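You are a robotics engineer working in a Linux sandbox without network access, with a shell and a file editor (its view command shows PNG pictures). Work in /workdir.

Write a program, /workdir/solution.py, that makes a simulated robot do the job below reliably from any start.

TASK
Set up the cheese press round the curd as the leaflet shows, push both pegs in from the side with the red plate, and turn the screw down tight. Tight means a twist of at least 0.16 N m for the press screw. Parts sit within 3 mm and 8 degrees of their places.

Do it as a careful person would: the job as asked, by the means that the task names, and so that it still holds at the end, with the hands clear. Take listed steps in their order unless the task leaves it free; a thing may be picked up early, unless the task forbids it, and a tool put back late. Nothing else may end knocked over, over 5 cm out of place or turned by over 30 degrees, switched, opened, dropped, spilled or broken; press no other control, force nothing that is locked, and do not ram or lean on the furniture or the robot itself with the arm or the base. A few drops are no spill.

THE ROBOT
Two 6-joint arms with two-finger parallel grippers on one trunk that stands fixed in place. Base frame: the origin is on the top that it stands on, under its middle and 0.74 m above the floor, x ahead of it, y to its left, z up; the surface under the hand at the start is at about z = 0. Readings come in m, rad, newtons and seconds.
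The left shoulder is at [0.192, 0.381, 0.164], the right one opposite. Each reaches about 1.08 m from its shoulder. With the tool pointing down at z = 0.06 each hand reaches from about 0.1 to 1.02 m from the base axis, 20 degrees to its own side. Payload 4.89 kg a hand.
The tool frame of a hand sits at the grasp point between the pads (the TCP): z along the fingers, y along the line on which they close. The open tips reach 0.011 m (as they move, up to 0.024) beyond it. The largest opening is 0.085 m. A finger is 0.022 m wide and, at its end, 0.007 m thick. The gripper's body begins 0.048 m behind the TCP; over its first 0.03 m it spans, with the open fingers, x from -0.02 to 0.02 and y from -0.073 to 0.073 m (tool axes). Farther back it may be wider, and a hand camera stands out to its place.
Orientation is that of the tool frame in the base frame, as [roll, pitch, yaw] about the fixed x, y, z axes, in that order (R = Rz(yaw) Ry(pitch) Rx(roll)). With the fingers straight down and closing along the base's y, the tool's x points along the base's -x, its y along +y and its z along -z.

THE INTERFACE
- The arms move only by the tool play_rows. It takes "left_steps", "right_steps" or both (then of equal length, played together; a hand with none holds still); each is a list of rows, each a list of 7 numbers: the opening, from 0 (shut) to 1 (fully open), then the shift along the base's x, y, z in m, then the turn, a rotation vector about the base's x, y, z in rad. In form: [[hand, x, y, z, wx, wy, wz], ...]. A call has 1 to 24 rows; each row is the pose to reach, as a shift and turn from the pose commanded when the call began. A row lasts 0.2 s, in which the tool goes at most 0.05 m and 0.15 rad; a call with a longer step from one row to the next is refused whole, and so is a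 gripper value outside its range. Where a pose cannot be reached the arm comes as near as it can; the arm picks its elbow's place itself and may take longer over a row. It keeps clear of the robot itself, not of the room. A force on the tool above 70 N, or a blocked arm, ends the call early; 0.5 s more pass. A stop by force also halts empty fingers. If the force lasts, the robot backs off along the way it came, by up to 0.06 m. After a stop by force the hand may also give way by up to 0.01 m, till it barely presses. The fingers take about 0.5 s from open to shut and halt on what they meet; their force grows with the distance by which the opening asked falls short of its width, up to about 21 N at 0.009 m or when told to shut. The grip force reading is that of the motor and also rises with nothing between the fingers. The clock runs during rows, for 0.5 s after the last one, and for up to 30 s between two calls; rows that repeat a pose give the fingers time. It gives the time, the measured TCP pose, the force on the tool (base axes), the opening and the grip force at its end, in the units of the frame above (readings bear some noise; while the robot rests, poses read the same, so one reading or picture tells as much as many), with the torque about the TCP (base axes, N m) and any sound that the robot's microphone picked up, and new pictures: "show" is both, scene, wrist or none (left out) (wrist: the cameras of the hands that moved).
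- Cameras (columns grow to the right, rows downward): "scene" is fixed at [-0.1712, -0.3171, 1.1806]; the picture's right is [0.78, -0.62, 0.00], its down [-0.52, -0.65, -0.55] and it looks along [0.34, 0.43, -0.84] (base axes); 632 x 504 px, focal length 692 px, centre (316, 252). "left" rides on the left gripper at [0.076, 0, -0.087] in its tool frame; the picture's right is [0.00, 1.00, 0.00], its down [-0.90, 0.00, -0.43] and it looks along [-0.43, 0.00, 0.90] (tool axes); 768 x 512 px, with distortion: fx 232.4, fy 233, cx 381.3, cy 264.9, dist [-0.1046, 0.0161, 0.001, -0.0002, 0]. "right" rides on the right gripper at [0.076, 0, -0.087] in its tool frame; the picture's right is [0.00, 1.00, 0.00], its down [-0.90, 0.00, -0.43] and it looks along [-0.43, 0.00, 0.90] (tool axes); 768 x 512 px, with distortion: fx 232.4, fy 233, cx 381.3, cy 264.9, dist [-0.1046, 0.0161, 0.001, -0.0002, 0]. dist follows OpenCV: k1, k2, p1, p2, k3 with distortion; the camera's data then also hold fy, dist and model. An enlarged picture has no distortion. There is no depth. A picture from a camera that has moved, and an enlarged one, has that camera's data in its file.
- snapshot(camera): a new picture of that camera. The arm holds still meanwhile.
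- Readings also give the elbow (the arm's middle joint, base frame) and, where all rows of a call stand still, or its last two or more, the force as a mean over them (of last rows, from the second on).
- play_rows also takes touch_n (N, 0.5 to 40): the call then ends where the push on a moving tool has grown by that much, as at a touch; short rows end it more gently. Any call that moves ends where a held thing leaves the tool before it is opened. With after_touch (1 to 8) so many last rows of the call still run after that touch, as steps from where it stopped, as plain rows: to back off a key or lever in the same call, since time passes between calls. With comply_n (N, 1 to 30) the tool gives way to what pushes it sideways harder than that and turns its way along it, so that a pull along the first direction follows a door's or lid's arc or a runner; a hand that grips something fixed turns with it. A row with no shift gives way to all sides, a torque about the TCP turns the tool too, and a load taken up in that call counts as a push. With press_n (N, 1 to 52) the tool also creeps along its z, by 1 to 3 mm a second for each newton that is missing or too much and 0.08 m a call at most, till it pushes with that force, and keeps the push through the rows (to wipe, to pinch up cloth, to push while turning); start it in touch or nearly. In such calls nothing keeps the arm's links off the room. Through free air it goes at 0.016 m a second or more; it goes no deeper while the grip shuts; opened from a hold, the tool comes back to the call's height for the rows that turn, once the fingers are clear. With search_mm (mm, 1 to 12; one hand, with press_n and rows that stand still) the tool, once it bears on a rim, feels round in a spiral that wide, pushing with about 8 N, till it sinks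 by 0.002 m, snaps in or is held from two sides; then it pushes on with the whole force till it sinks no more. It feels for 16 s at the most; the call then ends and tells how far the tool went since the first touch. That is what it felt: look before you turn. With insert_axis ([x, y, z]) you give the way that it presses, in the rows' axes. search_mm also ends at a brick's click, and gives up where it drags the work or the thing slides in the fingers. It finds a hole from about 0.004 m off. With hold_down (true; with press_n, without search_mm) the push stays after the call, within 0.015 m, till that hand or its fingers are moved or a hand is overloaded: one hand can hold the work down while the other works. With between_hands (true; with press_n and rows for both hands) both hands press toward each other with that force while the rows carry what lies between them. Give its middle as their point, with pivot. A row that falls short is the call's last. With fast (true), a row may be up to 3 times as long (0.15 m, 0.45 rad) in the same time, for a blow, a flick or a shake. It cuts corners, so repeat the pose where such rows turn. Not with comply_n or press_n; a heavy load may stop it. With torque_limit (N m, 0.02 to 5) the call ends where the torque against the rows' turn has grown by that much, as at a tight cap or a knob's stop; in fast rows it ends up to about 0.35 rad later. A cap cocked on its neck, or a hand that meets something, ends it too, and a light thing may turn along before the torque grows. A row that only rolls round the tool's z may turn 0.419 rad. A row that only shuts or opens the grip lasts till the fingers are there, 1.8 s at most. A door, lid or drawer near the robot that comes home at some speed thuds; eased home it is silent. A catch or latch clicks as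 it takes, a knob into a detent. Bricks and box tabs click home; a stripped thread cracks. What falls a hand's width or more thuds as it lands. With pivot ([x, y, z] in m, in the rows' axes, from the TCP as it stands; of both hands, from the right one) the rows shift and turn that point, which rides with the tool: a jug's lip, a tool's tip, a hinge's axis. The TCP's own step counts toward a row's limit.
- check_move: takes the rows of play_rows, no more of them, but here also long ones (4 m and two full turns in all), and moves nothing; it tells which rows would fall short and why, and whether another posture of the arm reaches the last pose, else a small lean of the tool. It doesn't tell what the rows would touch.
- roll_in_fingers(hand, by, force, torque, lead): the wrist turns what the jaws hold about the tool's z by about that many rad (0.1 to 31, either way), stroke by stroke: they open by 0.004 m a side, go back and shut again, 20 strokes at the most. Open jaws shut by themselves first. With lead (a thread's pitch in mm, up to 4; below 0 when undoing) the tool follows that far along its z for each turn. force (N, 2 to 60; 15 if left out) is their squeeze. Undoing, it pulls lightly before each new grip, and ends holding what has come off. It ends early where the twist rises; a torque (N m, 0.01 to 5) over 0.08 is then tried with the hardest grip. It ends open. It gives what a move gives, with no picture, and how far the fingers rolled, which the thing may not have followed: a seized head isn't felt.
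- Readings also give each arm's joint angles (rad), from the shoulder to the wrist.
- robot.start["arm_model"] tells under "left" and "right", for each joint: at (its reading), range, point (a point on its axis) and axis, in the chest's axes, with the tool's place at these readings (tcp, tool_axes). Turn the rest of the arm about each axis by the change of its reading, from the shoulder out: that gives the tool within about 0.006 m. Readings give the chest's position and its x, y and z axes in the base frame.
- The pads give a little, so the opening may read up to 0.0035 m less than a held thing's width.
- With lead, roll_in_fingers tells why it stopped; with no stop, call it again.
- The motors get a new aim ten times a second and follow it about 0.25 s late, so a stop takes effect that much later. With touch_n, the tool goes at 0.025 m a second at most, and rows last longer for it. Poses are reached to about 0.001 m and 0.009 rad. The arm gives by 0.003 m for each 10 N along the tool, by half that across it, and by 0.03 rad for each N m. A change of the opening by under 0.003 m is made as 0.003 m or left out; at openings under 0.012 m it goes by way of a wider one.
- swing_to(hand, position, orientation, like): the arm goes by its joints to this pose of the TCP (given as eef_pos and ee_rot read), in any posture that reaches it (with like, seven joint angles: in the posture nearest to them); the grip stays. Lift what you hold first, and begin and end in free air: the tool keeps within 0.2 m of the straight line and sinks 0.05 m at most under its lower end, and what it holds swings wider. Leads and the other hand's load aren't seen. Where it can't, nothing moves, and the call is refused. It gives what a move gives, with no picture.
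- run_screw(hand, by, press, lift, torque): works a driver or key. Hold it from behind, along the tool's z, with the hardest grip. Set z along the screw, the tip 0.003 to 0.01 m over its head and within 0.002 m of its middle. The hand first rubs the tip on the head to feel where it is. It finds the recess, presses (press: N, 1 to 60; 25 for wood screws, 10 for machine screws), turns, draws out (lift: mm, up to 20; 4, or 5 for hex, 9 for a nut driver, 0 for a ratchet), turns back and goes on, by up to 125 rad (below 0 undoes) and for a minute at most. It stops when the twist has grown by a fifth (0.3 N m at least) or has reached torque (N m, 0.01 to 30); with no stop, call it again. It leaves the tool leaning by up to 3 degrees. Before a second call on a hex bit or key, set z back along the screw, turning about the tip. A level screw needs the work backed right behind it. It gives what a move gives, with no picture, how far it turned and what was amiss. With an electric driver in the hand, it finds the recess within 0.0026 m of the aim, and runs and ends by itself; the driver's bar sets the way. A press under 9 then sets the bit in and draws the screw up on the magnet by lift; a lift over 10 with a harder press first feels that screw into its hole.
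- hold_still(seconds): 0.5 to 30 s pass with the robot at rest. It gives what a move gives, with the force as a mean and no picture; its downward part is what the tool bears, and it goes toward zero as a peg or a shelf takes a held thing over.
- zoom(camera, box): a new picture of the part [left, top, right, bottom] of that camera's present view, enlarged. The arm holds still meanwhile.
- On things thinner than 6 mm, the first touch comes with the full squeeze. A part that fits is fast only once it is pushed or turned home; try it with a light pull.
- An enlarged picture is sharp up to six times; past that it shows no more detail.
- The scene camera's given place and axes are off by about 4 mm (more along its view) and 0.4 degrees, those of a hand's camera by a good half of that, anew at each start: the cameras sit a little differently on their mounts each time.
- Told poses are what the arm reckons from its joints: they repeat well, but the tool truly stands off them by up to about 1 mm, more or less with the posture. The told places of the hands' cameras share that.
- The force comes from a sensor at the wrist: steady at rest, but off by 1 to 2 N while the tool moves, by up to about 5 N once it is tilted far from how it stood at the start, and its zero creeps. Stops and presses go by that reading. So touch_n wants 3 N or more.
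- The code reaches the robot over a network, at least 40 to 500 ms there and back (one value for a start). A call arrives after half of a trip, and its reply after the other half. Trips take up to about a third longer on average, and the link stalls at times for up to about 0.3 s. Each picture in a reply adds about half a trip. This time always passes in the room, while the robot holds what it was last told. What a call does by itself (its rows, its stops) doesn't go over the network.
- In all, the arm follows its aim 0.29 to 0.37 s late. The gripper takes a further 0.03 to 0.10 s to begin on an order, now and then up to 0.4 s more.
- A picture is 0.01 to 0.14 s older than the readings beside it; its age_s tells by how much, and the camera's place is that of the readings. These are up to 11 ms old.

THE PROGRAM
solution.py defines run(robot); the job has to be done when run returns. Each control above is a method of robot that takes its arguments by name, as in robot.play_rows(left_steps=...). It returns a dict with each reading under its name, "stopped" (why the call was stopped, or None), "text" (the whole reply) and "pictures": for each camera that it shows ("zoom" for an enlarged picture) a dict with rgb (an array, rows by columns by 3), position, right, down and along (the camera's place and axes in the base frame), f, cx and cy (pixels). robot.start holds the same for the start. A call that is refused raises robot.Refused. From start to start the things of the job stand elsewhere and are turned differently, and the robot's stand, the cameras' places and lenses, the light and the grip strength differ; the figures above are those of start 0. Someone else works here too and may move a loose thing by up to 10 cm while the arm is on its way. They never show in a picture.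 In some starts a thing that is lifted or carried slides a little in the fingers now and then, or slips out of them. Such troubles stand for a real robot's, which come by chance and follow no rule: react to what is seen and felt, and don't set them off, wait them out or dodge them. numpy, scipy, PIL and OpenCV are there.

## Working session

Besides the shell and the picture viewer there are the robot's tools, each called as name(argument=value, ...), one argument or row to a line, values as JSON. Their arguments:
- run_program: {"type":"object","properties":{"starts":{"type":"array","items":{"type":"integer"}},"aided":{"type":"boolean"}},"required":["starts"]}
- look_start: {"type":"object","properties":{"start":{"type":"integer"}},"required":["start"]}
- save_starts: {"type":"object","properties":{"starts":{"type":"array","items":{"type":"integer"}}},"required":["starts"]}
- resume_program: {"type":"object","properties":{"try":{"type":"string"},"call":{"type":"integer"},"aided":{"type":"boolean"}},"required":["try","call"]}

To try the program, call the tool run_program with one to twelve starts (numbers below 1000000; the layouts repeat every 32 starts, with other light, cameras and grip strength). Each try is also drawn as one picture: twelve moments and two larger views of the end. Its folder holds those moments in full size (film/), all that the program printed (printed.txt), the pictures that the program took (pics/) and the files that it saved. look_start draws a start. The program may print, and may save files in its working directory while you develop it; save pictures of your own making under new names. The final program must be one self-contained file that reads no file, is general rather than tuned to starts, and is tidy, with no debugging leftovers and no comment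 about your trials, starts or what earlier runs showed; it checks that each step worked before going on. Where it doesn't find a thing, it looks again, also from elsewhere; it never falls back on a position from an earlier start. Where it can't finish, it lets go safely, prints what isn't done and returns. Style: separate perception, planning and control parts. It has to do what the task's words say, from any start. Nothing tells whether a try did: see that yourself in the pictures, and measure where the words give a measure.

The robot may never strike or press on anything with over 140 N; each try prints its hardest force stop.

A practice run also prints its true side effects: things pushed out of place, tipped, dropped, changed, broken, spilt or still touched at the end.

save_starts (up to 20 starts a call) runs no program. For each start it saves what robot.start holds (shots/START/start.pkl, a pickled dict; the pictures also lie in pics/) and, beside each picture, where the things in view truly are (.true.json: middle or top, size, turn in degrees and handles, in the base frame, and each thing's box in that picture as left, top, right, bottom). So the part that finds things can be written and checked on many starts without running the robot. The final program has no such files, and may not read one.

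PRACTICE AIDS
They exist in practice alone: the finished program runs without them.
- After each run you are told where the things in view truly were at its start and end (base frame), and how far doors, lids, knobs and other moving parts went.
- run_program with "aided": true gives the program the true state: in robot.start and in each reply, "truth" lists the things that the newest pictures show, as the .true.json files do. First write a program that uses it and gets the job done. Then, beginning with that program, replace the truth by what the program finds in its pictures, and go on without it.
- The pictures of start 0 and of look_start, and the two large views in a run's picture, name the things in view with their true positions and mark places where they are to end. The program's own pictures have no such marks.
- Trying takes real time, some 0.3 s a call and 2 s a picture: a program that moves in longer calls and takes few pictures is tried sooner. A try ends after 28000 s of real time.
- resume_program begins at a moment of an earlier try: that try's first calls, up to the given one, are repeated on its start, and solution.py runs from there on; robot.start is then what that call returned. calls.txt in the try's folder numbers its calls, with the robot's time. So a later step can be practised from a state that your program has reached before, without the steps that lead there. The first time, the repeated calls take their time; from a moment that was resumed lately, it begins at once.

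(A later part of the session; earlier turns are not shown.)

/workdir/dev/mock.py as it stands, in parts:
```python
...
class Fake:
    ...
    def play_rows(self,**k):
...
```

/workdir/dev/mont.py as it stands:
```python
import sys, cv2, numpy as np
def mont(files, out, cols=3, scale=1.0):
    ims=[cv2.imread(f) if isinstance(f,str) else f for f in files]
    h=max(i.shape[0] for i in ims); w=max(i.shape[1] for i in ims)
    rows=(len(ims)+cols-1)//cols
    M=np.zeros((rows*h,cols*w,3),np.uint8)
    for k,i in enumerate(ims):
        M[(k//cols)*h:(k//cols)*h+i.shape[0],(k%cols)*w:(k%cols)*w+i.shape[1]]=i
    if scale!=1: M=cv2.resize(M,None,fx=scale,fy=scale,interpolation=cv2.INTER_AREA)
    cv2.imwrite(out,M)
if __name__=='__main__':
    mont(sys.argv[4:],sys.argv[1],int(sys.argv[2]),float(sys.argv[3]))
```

View /workdir/viz/a.png

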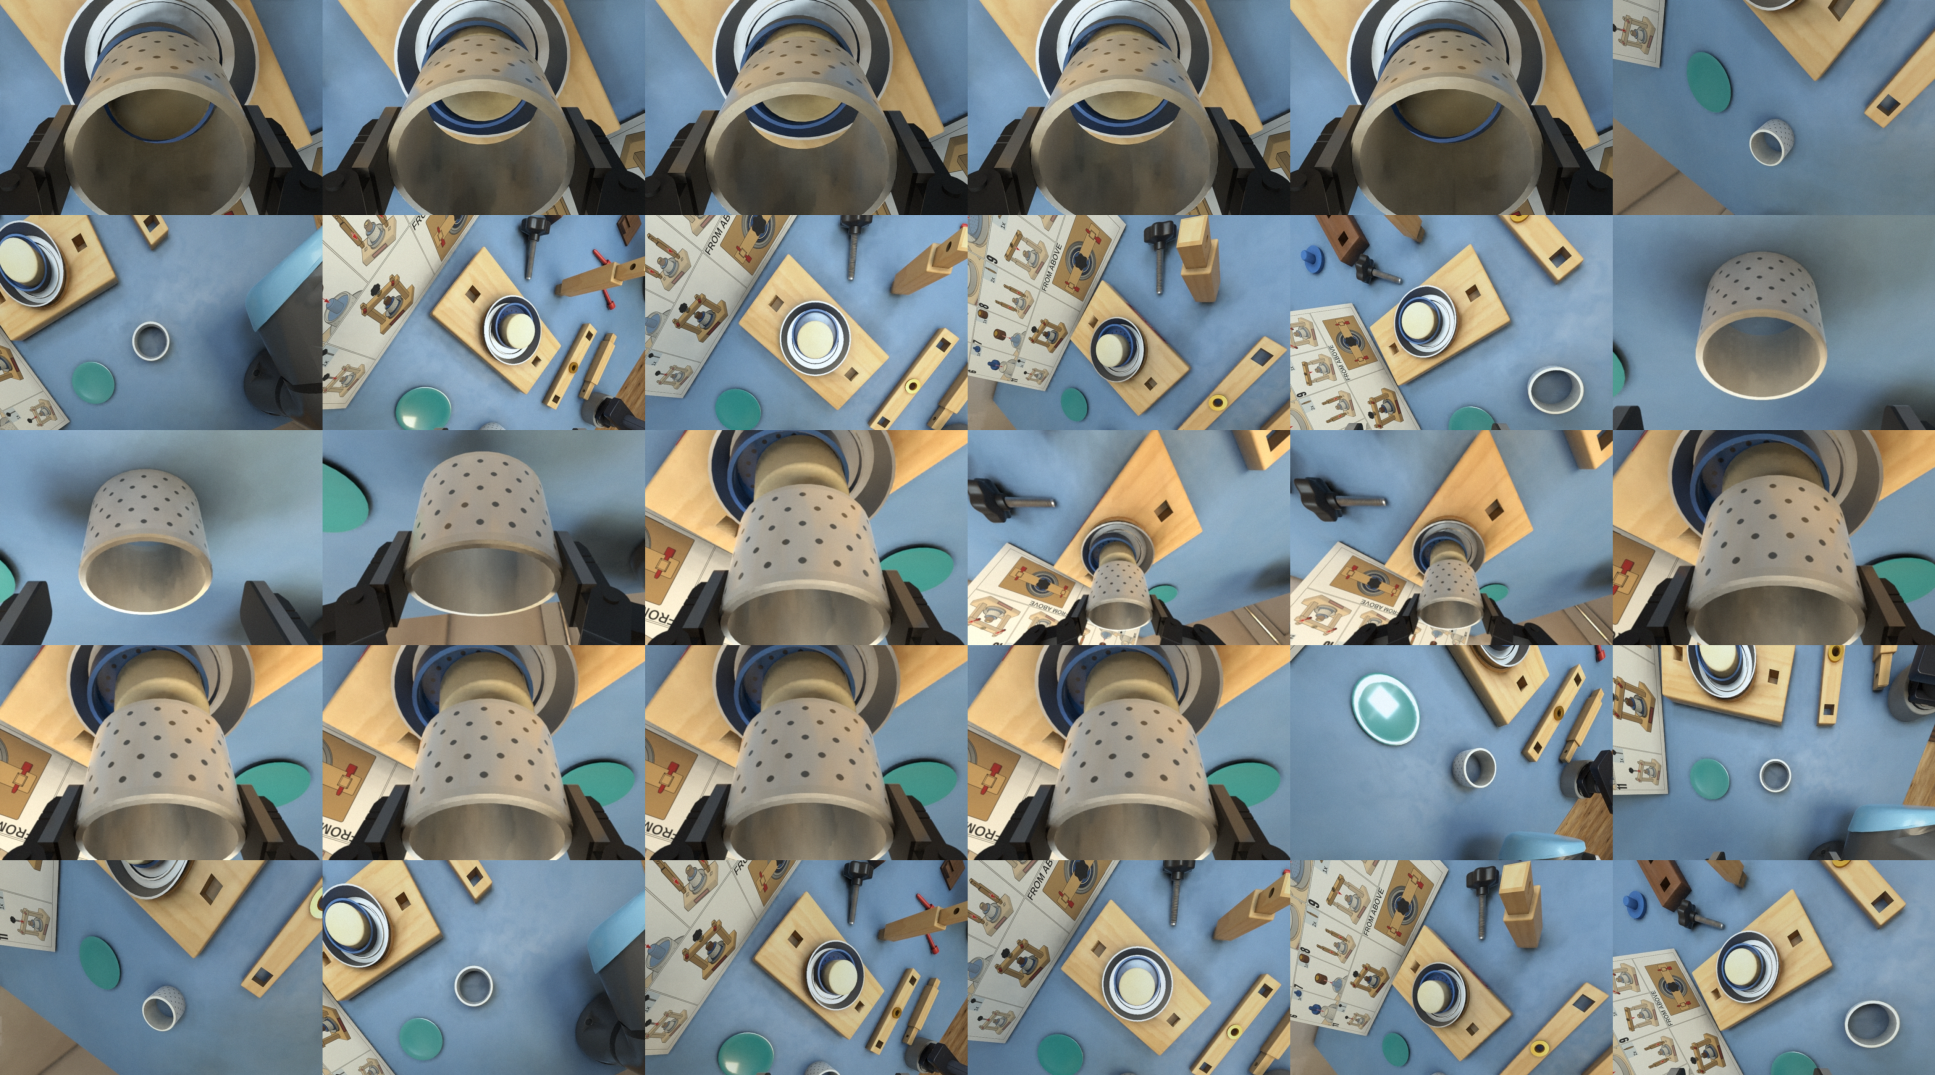

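View /workdir/viz/b.png

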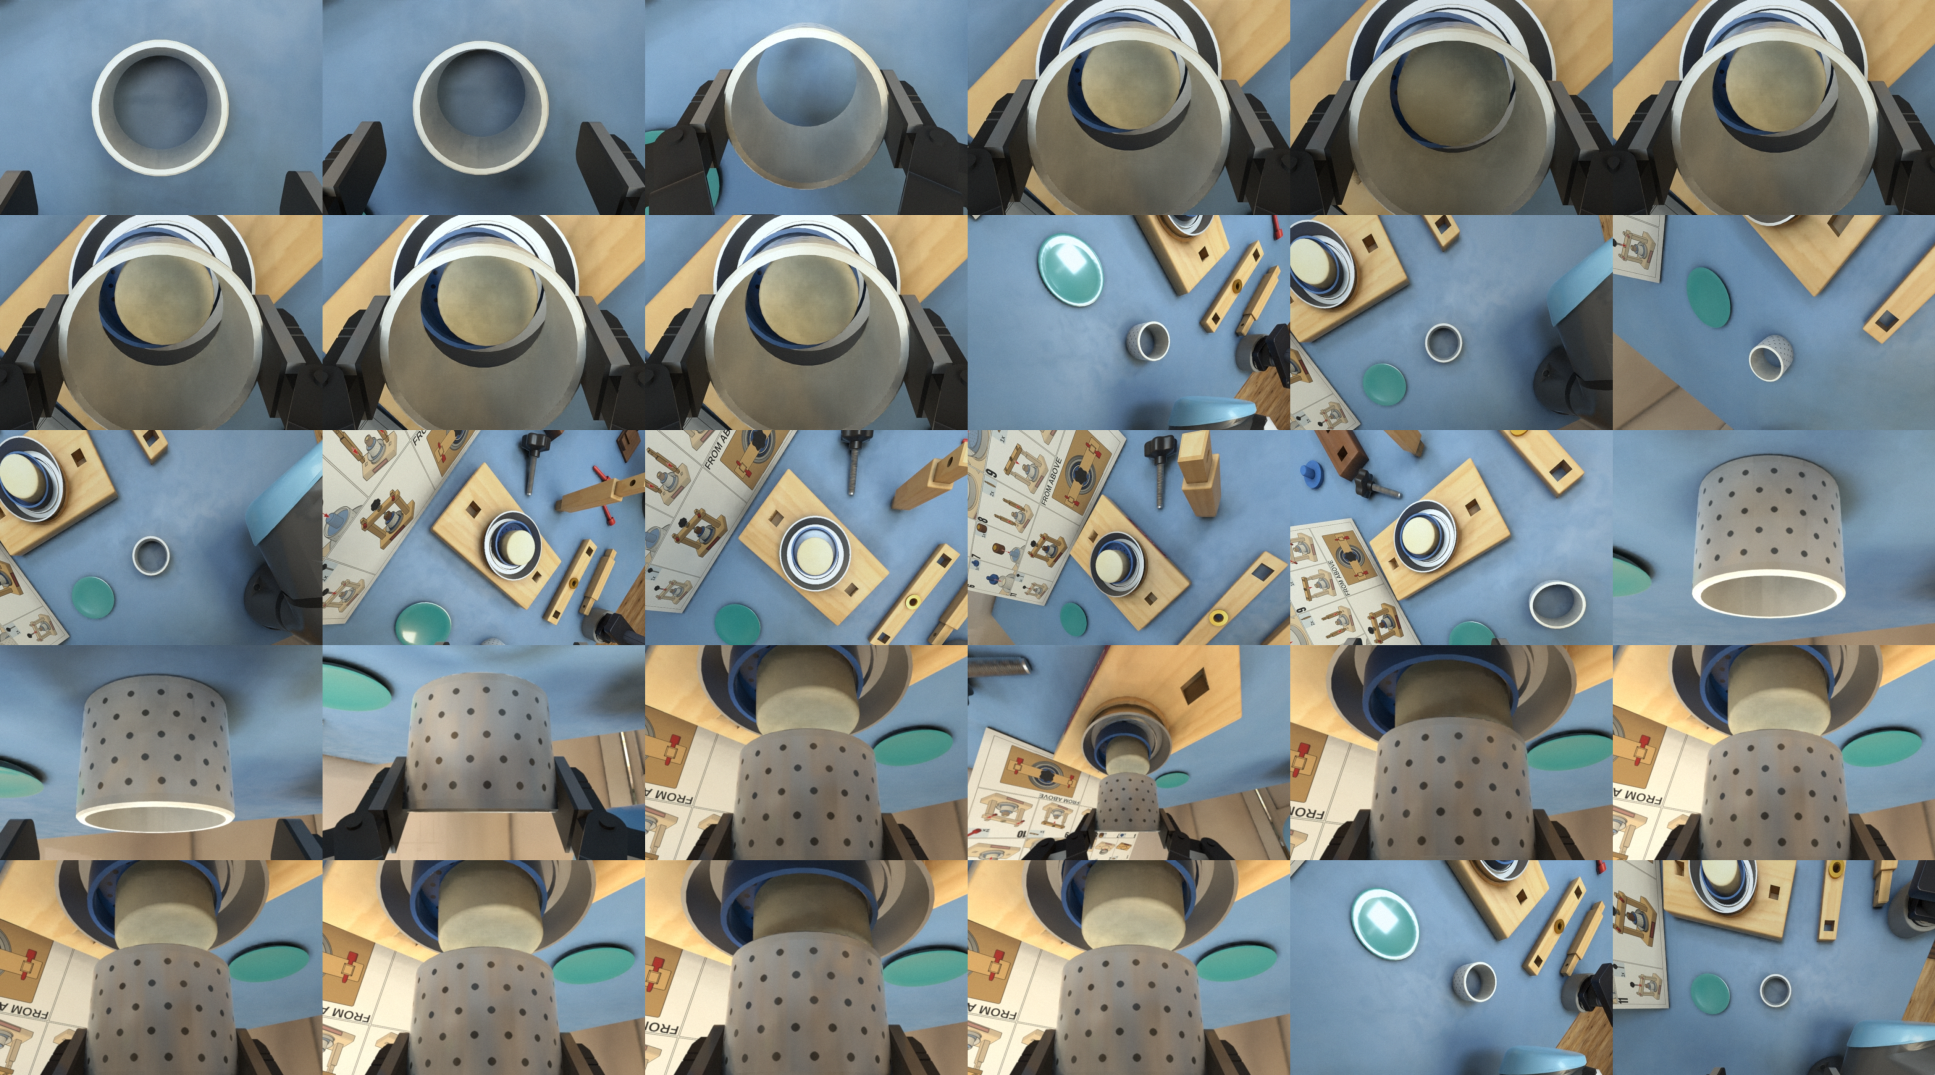

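View /workdir/viz/c.png

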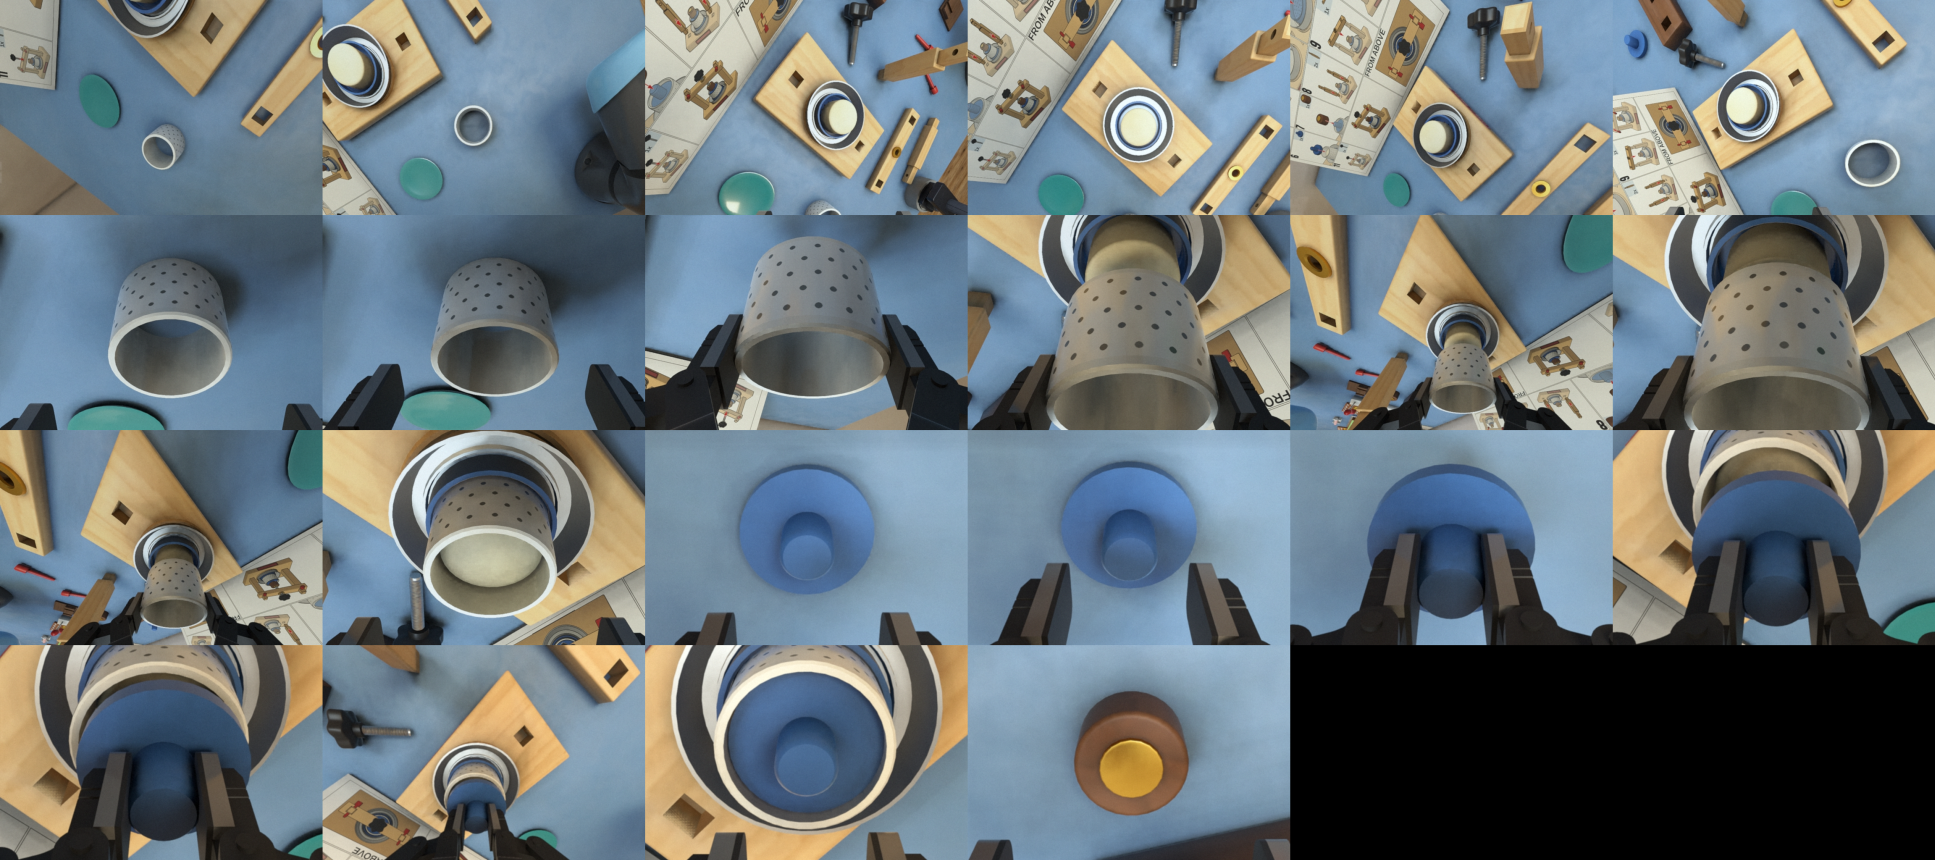

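```bash
cd /workdir && sed -n 160,190p runs/048_start22/calls.txt | tr '\n' ';'; echo; cat runs/048_start22/pics/196_zoom.json | head -50; cat src/60_arm.py
```

```text
160 377.8 s play_rows;161 379.5 s play_rows;162 381.0 s play_rows;163 381.1 s zoom;164 385.2 s play_rows;165 385.3 s zoom;166 385.6 s zoom;167 389.1 s play_rows;168 389.3 s zoom;169 389.5 s zoom;170 392.9 s play_rows;171 397.2 s play_rows;172 398.7 s play_rows;173 402.4 s play_rows;174 403.8 s play_rows;175 403.9 s zoom;176 404.1 s zoom;177 407.6 s play_rows;178 407.7 s zoom;179 407.9 s zoom;180 411.5 s play_rows;181 414.9 s play_rows;182 416.2 s play_rows;183 419.5 s play_rows;184 420.9 s play_rows;185 421.1 s zoom;186 421.3 s zoom;187 424.8 s play_rows;188 424.9 s zoom;189 425.1 s zoom;190 428.6 s play_rows;
{"position": [0.312, 0.0627, 0.2139], "right": [0.5457, 0.838, 0.0033], "down": [0.7565, -0.4942, 0.4285], "along": [0.3607, -0.2313, -0.9035], "f": 696.7, "cx": 379.8, "cy": 166.2, "age_s": 0.026}# ======================================================================================
# Control: the arms
# ======================================================================================


class Trouble(Exception):
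    """A step did not go as planned; `where` is the spot that wants a new look."""

    def __init__(self, what, where=None):
        super().__init__(what)
        self.where = where


class OutOfReach(Trouble):
    """The robot would not take an arm where it was asked to go."""


class Slipped(Trouble):
    """A part has left the hand."""


class Unfinished(Exception):
    """The job can't be brought to its end."""


class Arm:
    """One arm with its gripper and camera. `aim` is the pose that its last command leads to."""

    # Angles of the first joint that take the arm out of the other one's way, the best first.
    PARKING = (-1.0, -1.3, -0.7, -0.4, -0.1, 0.2, 0.6)
    PARKING_FAR_OUT = (-2.15, -1.9, -1.6, -1.3, 0.3, 0.6)

    def __init__(self, rig, name):
        self.rig, self.name = rig, name
        self.kinematics = Kinematics(rig.state["arm_model"][name], rig.state["chest position"])
        self.camera = Camera(rig.state["pictures"][name])
        self.aim, self.opening = self.tool, FULL_GAP
        self.load, self.first_hold, self.first_gap = None, None, None
        self.planned_parking, self.missed = None, []

    def reading(self, what):
        return np.array(self.rig.state[f"{self.name}_{what}"], float)

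    @property
    def tool(self):
        return pose(Rotation.from_euler("xyz", self.reading("ee_rot")).as_matrix(), self.reading("eef_pos"))

    @property
    def joints(self):
        limits = self.kinematics.limits
        return np.clip(self.reading("joint angles")[Kinematics.JOINTS], limits[:, 0] + 1e-3, limits[:, 1] - 1e-3)

    @property
    def gap(self):
        return float(self.reading("finger_gap"))

    @property
    def empty(self):
        """Whether the fingers have shut on nothing or, left ajar for a soft thing, press on nothing."""
        return self.gap < 2 * MM or self.reading("grasp_force") < 0.45

    @property
    def load_astray(self):
        """Whether the fingers have shut further on their load, which must then have slid a long way in them."""
        return self.first_gap - self.gap > (8 if self.load.thing.kind == "screw" else 3) * MM

    @property
    def other(self):
        return next(arm for arm in self.rig.arms if arm is not self)

    def capsules(self, q=None):
        """The links and the hand's bulk as capsules."""
        q = self.joints if q is None else q
        T = self.kinematics.forward(q)
        hand = [((0, 0, -0.15), (0, 0, -0.1), 0.043), ((0, -0.045, -0.07), (0, 0.045, -0.07), 0.03),
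                ((0, -0.04, -0.01), (0, 0.04, -0.01), 0.03), ((-0.04, 0, -0.1), (0.085, 0, -0.1), 0.028)]
        rods = arm_capsules(self.kinematics, q) + [(apply(T, a), apply(T, b), r) for a, b, r in hand]
        return [Capsule(*rod, OTHER_BERTH) for rod in rods]

    def mover(self, gap, load, ignore=()):
        """This arm in the scene, with the other one where it stands or is about to be parked."""
        return Mover(self.rig.scene, self.kinematics, gap, load, ignore, self.other.capsules(self.other.planned_parking))

    def play(self, poses, **options):
        """One call through these poses; gives why it stopped, or None."""
        rows = [[min(max(self.opening / FULL_GAP, 0.0), 1.0), *(T[:3, 3] - self.aim[:3, 3]), *rotvec_between(self.aim, T)]
                for T in poses]
        settles = len(poses) > 1 and poses[-1] is poses[-2] and distance(self.aim, poses[-1]) > 1.5 * MM
        stopped = self.rig.call("play_rows", **{f"{self.name}_steps": np.array(rows).tolist()}, **options)["stopped"]
        if not stopped and not close_to(self.tool, poses[-1], 0.012, 0.1):
            stopped = "fell short"
        self.aim = self.tool if stopped else blend(poses[-1], self.tool, 0.6 * settles)
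        return stopped

    def follow(self, legs, speed=1.0, **options):
        """Goes along legs of closely spaced poses, pausing at their ends; tells whether a touch ended it."""
        rows, last = [], self.aim
        for leg in legs:
            poses = [T for A, B in zip([last] + list(leg), leg) for T in line(A, B, 0.005 * speed, 0.02 * speed)]
            for T, after in zip(poses, poses[1:]):
                if (distance(last, after) > 0.044 * speed
                        or np.linalg.norm(rotvec_between(last, after)) > 0.135 * min(2 * speed, 1)):
                    rows.append(T)
                    last = T
            last = poses[-1]
            rows += [last, last]
        while rows:
            count = next(n for n in range(min(len(rows), 24), 0, -1)
                         if all(np.linalg.norm(rotvec_between(self.aim, T)) < 2.8 for T in rows[:n]))
            way, rows = [self.aim] + rows[:count], rows[count:]
            stopped = self.play(way[1:], **options)
            unsteady = stopped and "left the tool" in stopped
            if unsteady:
                self.grip(self.opening)
            if self.load and self.empty:
                raise self.lost()
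            if stopped and "as much as was asked" in stopped:
                return True
            if unsteady:
                raise Trouble(f"the {self.name} hand's grip was unsteady")
            if stopped:
                where = self.tool[:3, 3]
                self.retrace(way)
                if stopped == "fell short":
                    raise OutOfReach(f"the {self.name} arm could not go all the way")
                raise Trouble(f"the {self.name} arm was stopped: {stopped}", where)
        return False

    def retrace(self, way):
        """Goes a few centimetres back along a way on which the arm was stopped."""
        way = way[:1] + [T for A, B in zip(way, way[1:]) for T in line(A, B, 0.01, 0.05)]
        reached = int(np.argmin([distance(T, self.aim) + 0.1 * np.linalg.norm(rotvec_between(T, self.aim)) for T in way]))
        back = way[max(reached - 5, 0):reached + 1][::-1]
        self.play((line(self.aim, back[0], 0.02, 0.1) + back[1:])[:24])

    def go(self, T, speed=1.0, **options):
        return self.follow([[T]], speed, **options)

    def lost(self):
        """Notes that the load has left the hand."""
        thing, where = self.load.thing, apply(self.tool @ self.load.T, self.load.thing.body.middle)
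        thing.held, self.load = False, None
        return Slipped(f"the {thing.kind} slipped out of the {self.name} hand", where)

    def grip(self, opening):
        """Sets the opening and waits for the fingers; a soft thing that gives way may end a call early."""
        self.opening = opening
        for _ in range(3):
            if not self.play([self.aim] * 3):
                break

    def route_to(self, T):
        q, mover = self.kinematics.solve(T), self.mover(self.gap, self.load)
        return mover.route(self.joints, q) if mover.room(q)[0] > -2 * MM else None

    def travel(self, T, speed=1.0):
        """Goes to a pose by a free route; tells whether it got there."""
        legs = self.route_to(T)
        if legs is not None:
            legs = [list(self.kinematics.chain(leg)["tool"][1:]) for leg in legs] or [[T]]
            legs[-1][-1] = T
            with suppress(OutOfReach):
                if self.load and not self.load_astray and len(legs) > 1:
                    self.follow(legs[:-1], speed)
                    legs = legs[-1:]
                    if self.load_astray:
                        raise Trouble(f"the {self.load.thing.kind} has shifted in the hand")
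                self.follow(legs, speed)
                return True
        return False

    def move_to(self, T, speed=1.0):
        if not self.travel(T, speed):
            raise OutOfReach(f"the {self.name} arm found no free route")

    @contextmanager
    def heading_for(self, T):
        """If within this the arm does not get where it should, the pose is noted as one to avoid."""
        try:
            yield
        except OutOfReach:
            self.missed.append(T)
            raise

    def withdraw(self):
        """Backs the hand out of a tight spot, the way that gains most room without touching anything."""
        ways = [Z, -self.aim[:3, 2]] + ([(self.aim @ self.load.T)[:3, 2]] if self.load and self.load.thing.kind == "peg" else [])
        lines = slide(np.array([self.aim] * len(ways)), np.array(ways), np.linspace(0, STANDOFF, 11))
        rooms = self.mover(self.gap, self.load).room(self.kinematics.solve(lines.reshape(-1, 4, 4))).reshape(len(ways), -1)
        merit = np.where(np.cumprod(rooms > min(rooms[0, 0], 0) - 2.5 * MM, 1), np.minimum(rooms, 0.02), -1.0)
        merit += 0.05 * np.minimum(rooms.min(1, keepdims=True), 0)
        way, step = np.unravel_index(np.argmax(merit), merit.shape)
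        if step:
            with suppress(OutOfReach):
                self.go(lines[way, step], 0.12, touch_n=10)

    def raised_at(self, pans):
        """A raised posture at the first of these pans that the arm can swing to, or None: a post may bar its shoulder."""
        mover = Mover(self.rig.scene, self.kinematics, self.gap, self.load)
        for pan, (far, high) in itertools.product(pans, ((0.33, 0.42), (0.2, 0.45))):
            q = self.kinematics.from_polar(np.array([[pan, far, high, 0, 0, 0]]))[0]
            if mover.room(q)[0] > SCANT and mover.route(self.joints, q, (SCANT,), thorough=False) is not None:
                return q
        return None

    def can_face(self, spot):
        x, y, _ = (spot - self.kinematics.base) * self.kinematics.mirror
        return self.raised_at([np.arctan2(y, x) - 0.2]) is not None

    def parking(self, pans=PARKING):
        """The best posture out of the way that this arm can get to."""
        q = self.raised_at(pans)
        return self.joints if q is None else q

    def park(self, q=None):
        """Makes way for the other arm; tells whether it could."""
        q = self.parking() if q is None else q
        return np.abs(q - self.joints).max() < 0.03 or self.travel(self.kinematics.forward(q))

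    def view(self, picture):
        screens = [(capsule, np.eye(4)) for capsule in self.rig.scene.stand]
        for arm in self.rig.arms:
            capsules = arm.capsules()
            screens += [(capsule, np.eye(4)) for capsule in (capsules[:4] if arm is self else capsules[:8] + capsules[10:])]
            screens.append((gripper_body(round(arm.gap / MM)), arm.tool))
        return View(picture, self.camera, self.tool @ CAMERA_MOUNT, {arm.name: arm.tool for arm in self.rig.arms}, screens)

    def look(self, points=None, margin=0.008):
        """A view from the hand's camera: enlarged round the points, or else of all that lies clear of the fingers."""
        if points is not None:
            points = np.vstack([points + s * margin * axis for axis in np.eye(3) for s in (-1, 1)])
            points = apply(inverse(self.tool @ CAMERA_MOUNT), points)
        picture = self.rig.robot.zoom(camera=self.name, box=self.camera.box_round(points))["pictures"]["zoom"]
        if points is None:
            self.camera.learn_table(picture["rgb"])
        return self.view(picture)


class Rig:
    """The robot: its latest readings, both arms and the scene before it."""

    def __init__(self, robot):
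        self.robot, self.state = robot, dict(robot.start)
        self.arms = [Arm(self, name) for name in ("left", "right")]
        self.scene = Scene([arm.kinematics.base for arm in self.arms])

    @property
    def ready_arms(self):
        """The arms whose cameras are calibrated, if there are any."""
        return [arm for arm in self.arms if arm.camera.calibrated] or self.arms

    def call(self, control, **arguments):
        try:
            reply = getattr(self.robot, control)(**arguments)
        except self.robot.Refused as refusal:
            raise Trouble(f"a move was refused: {refusal}") from refusal
        self.state.update(reply)
        return reply

    @contextmanager
    def arms_parked(self, pans):
        """Within this, each arm is planned as if the other one had made way."""
        for arm, q in [(arm, arm.parking(pans)) for arm in self.arms]:
            arm.planned_parking = q
        try:
            yield
        finally:
            for arm in self.arms:
                arm.planned_parking = None
```

```bash
cd /workdir && cat src/40_scene.py
```

```text
# ======================================================================================
# Perception: what is known of the table
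# ======================================================================================

OPEN_PADS = Body([Block((-0.011, 0.04255, -0.027), (0.011, 0.04915, 0.0104), place=turn(Z, a)) for a in (0, np.pi)],
                 spacing=1.5 * MM)


class Thing:
    """A thing of a known kind. T is its pose, or None while it is in a hand or its whereabouts are unknown.

    A part that sits in the press is `fitted`; `side` then tells the two posts and the two pegs apart."""

    def __init__(self, kind):
        self.kind, self.body = kind, BODIES[kind]
        self.T, self.held, self.fitted, self.side = None, False, False, 0

    @property
    def middle(self):
        return apply(self.T, self.body.middle)

    @property
    def corners(self):
        return corners_of(self.body, self.T)


class Scene:
    """The kit's parts, the other known things, and a map of whatever else stands on the table.

    The map draws things some millimetres too large; `trim` of that is taken off when a part can't be had otherwise."""

    LOW, HIGH, CELL = np.array([-0.1, -0.95, 0.0]), np.array([0.7, 0.9, 0.4]), 0.005

    # The wall beyond the table, the table's length, and the edge of the open door as seen from the table's left end.
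    WALL, LENGTH, DOOR = 0.715, 1.92, frame((-0.06, 0.1, 0), Z, (0.369, 0.929, 0))

    def __init__(self, bases):
        self.parts = [Thing(kind) for kind in KIT]
        self.bystanders = [Thing(kind) for kind in BYSTANDERS]
        self.base = self.parts[0]
        self.bases, self.stand = bases, stand_capsules(bases)
        self.left_edge = 0.45
        self.heights = self.clutter = None
        self.trim = 0.0

    def known(self, ignore=()):
        return [thing for thing in self.parts + self.bystanders if thing.T is not None and thing not in ignore]

    def scenery(self, ignore=()):
        return [(thing.body, thing.T) for thing in self.known(ignore)]

    def of_kind(self, *kinds):
        return [thing for thing in self.parts + self.bystanders if thing.kind in kinds]

    def missing(self):
        return [part for part in self.parts if part.T is None and not part.held]

    def loose(self):
        return [part for part in self.parts[1:] if part.T is not None and not part.fitted]

    def fitted(self, kind, side=0):
        return next((part for part in self.parts if part.fitted and part.kind == kind and part.side == side), None)

    def press(self):
        return [self.base] + [part for part in self.parts if part.fitted]

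    def move_press(self, T):
        """Puts the base at a new pose, together with all that sits on it."""
        change = T @ inverse(self.base.T)
        for part in self.press():
            part.T = change @ part.T

    def distance_to_room(self, points):
        """How far points are from the walls, the curtain at the table's right end, and the door and its handle at its left."""
        x, y, z = points.T
        along, behind, _ = apply(inverse(shift(self.left_edge * Y) @ self.DOOR), points).T
        right = y - self.left_edge + self.LENGTH
        curtain, door = beyond(x + 0.08, right - 0.17), beyond(-along - 0.025, -behind - 0.01)
        return np.min([self.WALL - x, right, curtain, door, beyond(0.03 - along, -behind - 0.075, z - 0.3)], 0)

    def distance(self, points, within, ignore=()):
        """How far points are from all things and from the room; a lower bound beyond `within`."""
        flat = points.reshape(-1, 3)
        within = np.broadcast_to(within, points.shape[:-1]).ravel()
        free = self.distance_to_room(flat)
        low = np.flatnonzero(flat[:, 2] < 0.29 + within)
        if self.clutter is not None:
            cells = (flat[low] - self.LOW) / self.CELL
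            free[low] = np.minimum(free[low], ndimage.map_coordinates(self.clutter, cells.T, order=1, mode="nearest") + self.trim)
        for thing in self.known(ignore):
            offset = flat[low] - thing.middle
            near = low[np.einsum("ij,ij->i", offset, offset) < (thing.body.radius + within[low]) ** 2]
            if len(near):
                free[near] = np.minimum(free[near], thing.body.depth(apply(inverse(thing.T), flat[near]), within[near]))
        return free.reshape(points.shape[:-1])

    # ---- finding things anew

    def bears(self, sighting):
        """Whether a thing so seen would be within the room and lie on the table or against something."""
        points = apply(sighting.T, skin_of(sighting.kind)[0])
        flat = points[:, 2].min() < 5 * MM and not leans(sighting.kind, sighting.T)
        return self.distance_to_room(points).min() > -0.015 and (flat or self.distance(points, 0.02).min() < 8 * MM)

    def lowered(self, kind, T):
        """The pose at which a thing, lowered from some way over the pose T, meets the table or another thing."""
        heights = np.arange(0.09, -0.06, -2 * MM)
        points = apply(T, skin_of(kind)[0][::3]) + heights[:, None, None] * Z
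        blocked = np.minimum(self.distance(points, 2 * MM), points[..., 2]).min(1) < -MM
        return shift(heights[max(np.argmax(np.append(blocked, True)) - 1, 0)] * Z) @ T

    def find_at(self, thing, poses, views):
        """Looks for a missing thing at and about some poses, where its colours may not set it off from its neighbours."""
        kind, scenery = thing.kind, self.scenery()
        near = nearest_views(views, kind, poses[0], scenery, 4)
        if len(near) > 1:
            sightings = [settle(kind, T, near, scenery, give=30) for T in poses]
            best = best_of([Sighting(kind, None)] + [s for s in sightings if s.score > DOUBTFUL and self.bears(s)
                                                     and all(overlap(s, other) < 0.1 for other in self.known())])
            thing.T = best.T

    def find(self, things, views, least, low=LOW, high=HIGH, propped=None):
        """Looks in the views for those of the things whose whereabouts are unknown."""
        things = [thing for thing in things if thing.T is None and not thing.held]
        kinds = [thing.kind for thing in things]
        for sighting in find_things(views, kinds, self.known(), low[:2], high[:2], least, propped) if things else ():
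            next(thing for thing in things if thing.kind == sighting.kind and thing.T is None).T = sighting.T

    def take_stock(self, views):
        """Finds all things in views of the whole table: first the plainest, which serve to align the cameras."""
        for thing in self.known():
            thing.T = None
        self.find(self.of_kind("base", "hoop", "dish", "drainer", "holder", "saucer"), views, 0.58)
        landmarks = {thing: resting_guess(thing.kind, thing.T) for thing in self.known()}
        if len(landmarks) > 2:
            fit_edges(list(landmarks.values()), views, (), (5 * MM, 2.5 * MM, 1.5 * MM), list({view.camera for view in views}))
        for thing, guess in landmarks.items():
            thing.T = guess.T
        self.find(self.of_kind("leaflet", "beam", "base"), views, 0.55)
        for least in (0.65, 0.52):
            self.find(self.parts + self.bystanders, views, least)
        self.map_rest(views)

    def face_base(self, views):
        """Turns the base's pose so that the red plate is on its -y side; tells whether the views leave no doubt of that."""
        poses = [self.base.T, self.base.T @ turn(Z, np.pi)]
        red = [red_plate_seen(T, views, self.scenery([self.base])) for T in poses]
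        self.base.T = poses[int(np.argmax(red))]
        return max(red) > 0.6 + 4 * min(red)

    def map_rest(self, views):
        """Maps the table's left edge and all that is not among the known things."""
        self.left_edge, heights = map_table(views, self.known(), self.LOW[:2], self.HIGH[:2], self.CELL)
        self.set_clutter(heights, self.known())

    def footprint(self, thing):
        """A mask of the table's cells that a thing covers."""
        covered = np.zeros(np.round((self.HIGH - self.LOW)[:2] / self.CELL).astype(int), np.uint8)
        cells = np.round((apply(thing.T, skin_of(thing.kind)[0]) - self.LOW) / self.CELL).astype(np.int32)
        return cv2.fillConvexPoly(covered, cv2.convexHull(cells[:, [1, 0]].copy()), 1) > 0

    def set_clutter(self, heights, explained):
        """Takes heights over the table's cells as obstacles, except at the things that explain them."""
        covered = np.any([heights < 0] + [self.footprint(thing) for thing in explained], 0)
        self.heights = np.where(ndimage.binary_dilation(covered, iterations=3), 0, heights)
        levels = np.arange(0, self.HIGH[2], self.CELL, np.float32)
        squared = np.ones((*heights.shape, len(levels)), np.float32)
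        for z in levels[levels < self.heights.max()]:
            beside = (ndimage.distance_transform_edt(self.heights <= z) * self.CELL).astype(np.float32)
            np.minimum(squared, beside[..., None] ** 2 + np.maximum(levels - z, 0) ** 2, out=squared)
        self.clutter = np.sqrt(squared) - self.CELL / 2

    # ---- keeping known things up to date

    def refit(self, thing, views, spread=0.01, give=1.0, load=(), least=DOUBTFUL):
        """Fits a thing from its last pose, keeps the result if it is believable, and gives its score."""
        give *= 6 if leans(thing.kind, thing.T) and not thing.fitted else 1
        scenery = self.scenery([thing]) + list(load)

        def tried(poses):
            return [settle(thing.kind, T, views, scenery, spread, give) for T in poses]

        sighting = track(thing.kind, thing.T, views, scenery, spread, give)
        if thing.kind in ("peg", "screw") and thing.fitted:
            sighting = unless_bettered(sighting, tried(thing.T @ shift(k * 0.005 * Z) for k in range(-5, 5) if k))
        if thing.kind == "screw":
            sighting = unless_bettered(sighting, tried(sighting.T @ tipped(degrees, Z) for degrees in (15, 30, 45)))
        score = max(sighting.score, sighting.support - 0.3)
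        if score > least:
            if thing is self.base:
                self.move_press(sighting.T)
            thing.T = sighting.T
        return score

    def relocate(self, thing, views):
        """Looks for a loose thing at and near its last pose; tells whether it was found."""
        scenery, middle = self.scenery([thing]), thing.middle[:2]
        best = best_of([polish(settle(thing.kind, thing.T, views, scenery), views, scenery)]
                       + find_things(views, [thing.kind], self.known([thing]), middle - 0.25, middle + 0.25, DOUBTFUL))
        if best.score > DOUBTFUL:
            thing.T = best.T
        return best.score > DOUBTFUL

    def press_stands(self, views, load=()):
        """Whether the views plainly show the press at its last pose: by its beam if that is on, or else by its base."""
        beam = self.fitted("beam")
        return (beam is not None and self.refit(beam, views, 0.0015, 0.5, load, SURE) > SURE
                or self.refit(self.base, views, 0.003, load=load, least=0.85) > 0.85)

    def relocate_press(self, views, load=()):
        """Looks for the base, with all that sits on it, at and near its last pose; tells whether it was found."""
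        last, others = self.base.T, self.known(self.press())
        riders = [(part.body, inverse(last) @ part.T) for part in self.press()[1:]]
        layers = Layers(views, [unexplained(view, others) for view in views], last[:2, 3] - 0.3, last[:2, 3] + 0.3)

        def fit(T, *spreads):
            for spread in spreads:
                scenery = self.scenery(self.press()) + list(load) + [(body, T @ rider) for body, rider in riders]
                sighting = track("base", T, views, scenery, spread)
                T = sighting.T
            return sighting

        starts = [T if T[:3, 0] @ last[:3, 0] > 0 else T @ turn(Z, np.pi)
                  for _, T, *_ in candidates(layers, "base", rests_of("base")[0], 4)]
        best = unless_bettered(fit(last, 0.003), [fit(T, 0.01, 0.003) for T in [last] + starts])
        if best.score > DOUBTFUL:
            self.move_press(best.T)
        return best.score > DOUBTFUL

    def calibrate(self, camera, carrier, views):
        """Fits a camera's mount to views of the base and of the open pads; tells whether the result is sound."""
        before = camera.correction
        base = resting_guess("base", self.base.T)
        pads = Guess(OPEN_PADS, np.eye(4), [0.4 * MM, 0.1 * MM, 0.5 * MM, 0.002, 0.002, 0.002], np.eye(4), carrier)
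        fit_edges([base, pads], views, self.scenery([self.base]), (6 * MM, 3 * MM, 1.5 * MM, MM, 0.6 * MM), [camera])
        if base.support < SURE:
            camera.correction = before
            return False
        self.move_press(base.T)
        camera.calibrated = True
        return True

    def review(self, views, low=LOW, high=HIGH):
        """Brings up to date what fresh views show of a region: things may have been moved, knocked or dropped."""
        exact = [view for view in views if view.camera.calibrated] or views

        def showing(thing, among):
            near = nearest_views(among, thing.kind, thing.T, self.scenery([thing]), 4)
            return near if len(near) > 1 and np.all((thing.middle > low) & (thing.middle < high)) else []

        def colours_agree(thing, near, least):
            return colour_match(thing.kind, thing.T, near, self.scenery([thing])) > least

        near = showing(self.base, exact)
        if near and not self.press_stands(near):
            self.relocate_press(exact)
        top = self.press()[-1]
        for part in self.press()[:0:-1]:
            near = showing(part, exact)
            if not near or part.kind in ("drainer", "curd", "follower") and part is not self.press()[-1]:
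                continue
            if part.kind in ("beam", "peg", "screw"):
                self.refit(part, near, 0.002, 3 if part.kind == "screw" else 0.5)
            elif part is top:
                sighting = track(part.kind, part.T, near, self.scenery([part]), 0.006, 3)
                moved = apply(sighting.T, part.body.middle) - part.middle
                if sighting.score > 0.65 and np.linalg.norm(moved * [1, 1, 0.4]) > 2 * MM:
                    part.T, part.fitted = sighting.T, False
            if not colours_agree(part, near, 0.25) and track(part.kind, part.T, near, self.scenery([part]), MM).support < 0.45:
                part.T, part.fitted = None, False
        doubted = {}
        for thing in self.known(self.press()):
            near = showing(thing, views)
            if near and self.refit(thing, near) < 0.6:
                doubted[thing] = thing.T if colours_agree(thing, near, 0.5) else None
                thing.T = None
        for least, propped in ((0.65, None), (0.6, self.bears), (0.52, None)):
            self.find(self.missing() + [thing for thing in doubted if thing in self.bystanders], views, least, low, high, propped)
        for thing, T in doubted.items():
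            if thing.T is None and T is not None and all(overlap(Sighting(thing.kind, T), o) < 0.1 for o in self.known()):
                thing.T = T
        if self.heights is not None:
            mapped = [thing for thing in self.known() if np.mean(self.heights[self.footprint(thing)] > 0) > 0.5]
            self.set_clutter(self.heights, mapped)
```

```bash
cd /workdir && python dev/mont.py viz/a.png 3 0.85 runs/048_start22/pics/{177,193,196,197,203,204}_zoom.png
```

```text
(no output)
```

View /workdir/viz/a.png

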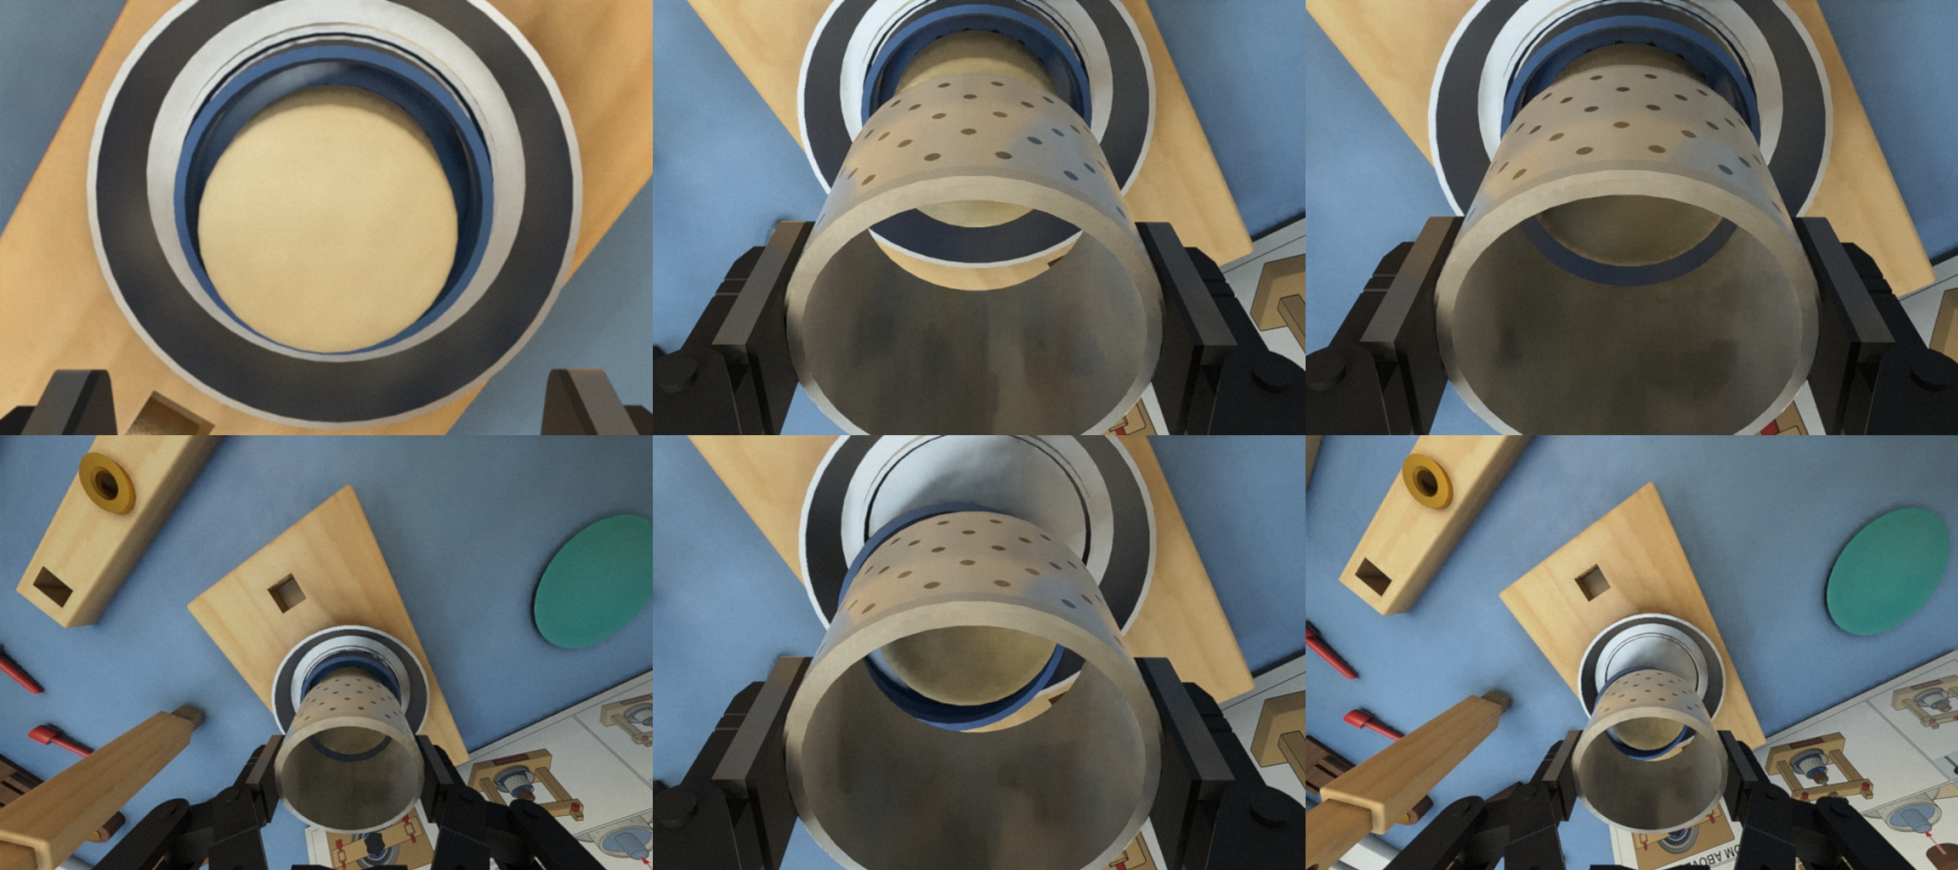

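```bash
cd /workdir
grep -h "would not go" runs/0[34]*/printed.txt | sed 's/.*trouble: //' | sort | uniq -c
cat > solution.py <<'EOF'
import numpy as np
def show(tag, r):
    print(tag, *[f"{a} pos {np.round(np.array(r[a+'_eef_pos'])*1000,1)} F {np.round(r[a+'_force'],1)} M {np.round(r[a+'_moment'],2)} gap {r[a+'_finger_gap']}" for a in ('left','right') if r[a+'_eef_pos'][2] < 0.2], r.get('stopped'))
def truth(r):
    for t in r.get('truth') or []:
        s = str(t)
        if any(k in s for k in ('curd','hoop','drain','dish')): print('   ', s[:260])
def run(robot):
    r = robot.start
    show('start', r)
    arm = min(('left','right'), key=lambda a: r[a+'_eef_pos'][2])
    r = robot.hold_still(seconds=0.5); show('still', r)
    truth(robot.snapshot(camera=arm))
    for k in range(10):
        r = robot.play_rows(**{arm+'_steps': [[0,0,0,0.002,0,0,0],[0,0,0,0.004,0,0,0],[0,0,0,0.004,0,0,0],[0,0,0,0.004,0,0,0]]}, show='wrist')
        show(f'up {4*k+4}', r); truth(r)
EOF
```

```text
      2 giving up: a peg would not go in further
      4 the beam would not go into its place
      4 the hoop would not go into its place
      1 the peg would not go into its place
      1 the post would not go into its place
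      3 the screw would not go into its place
```

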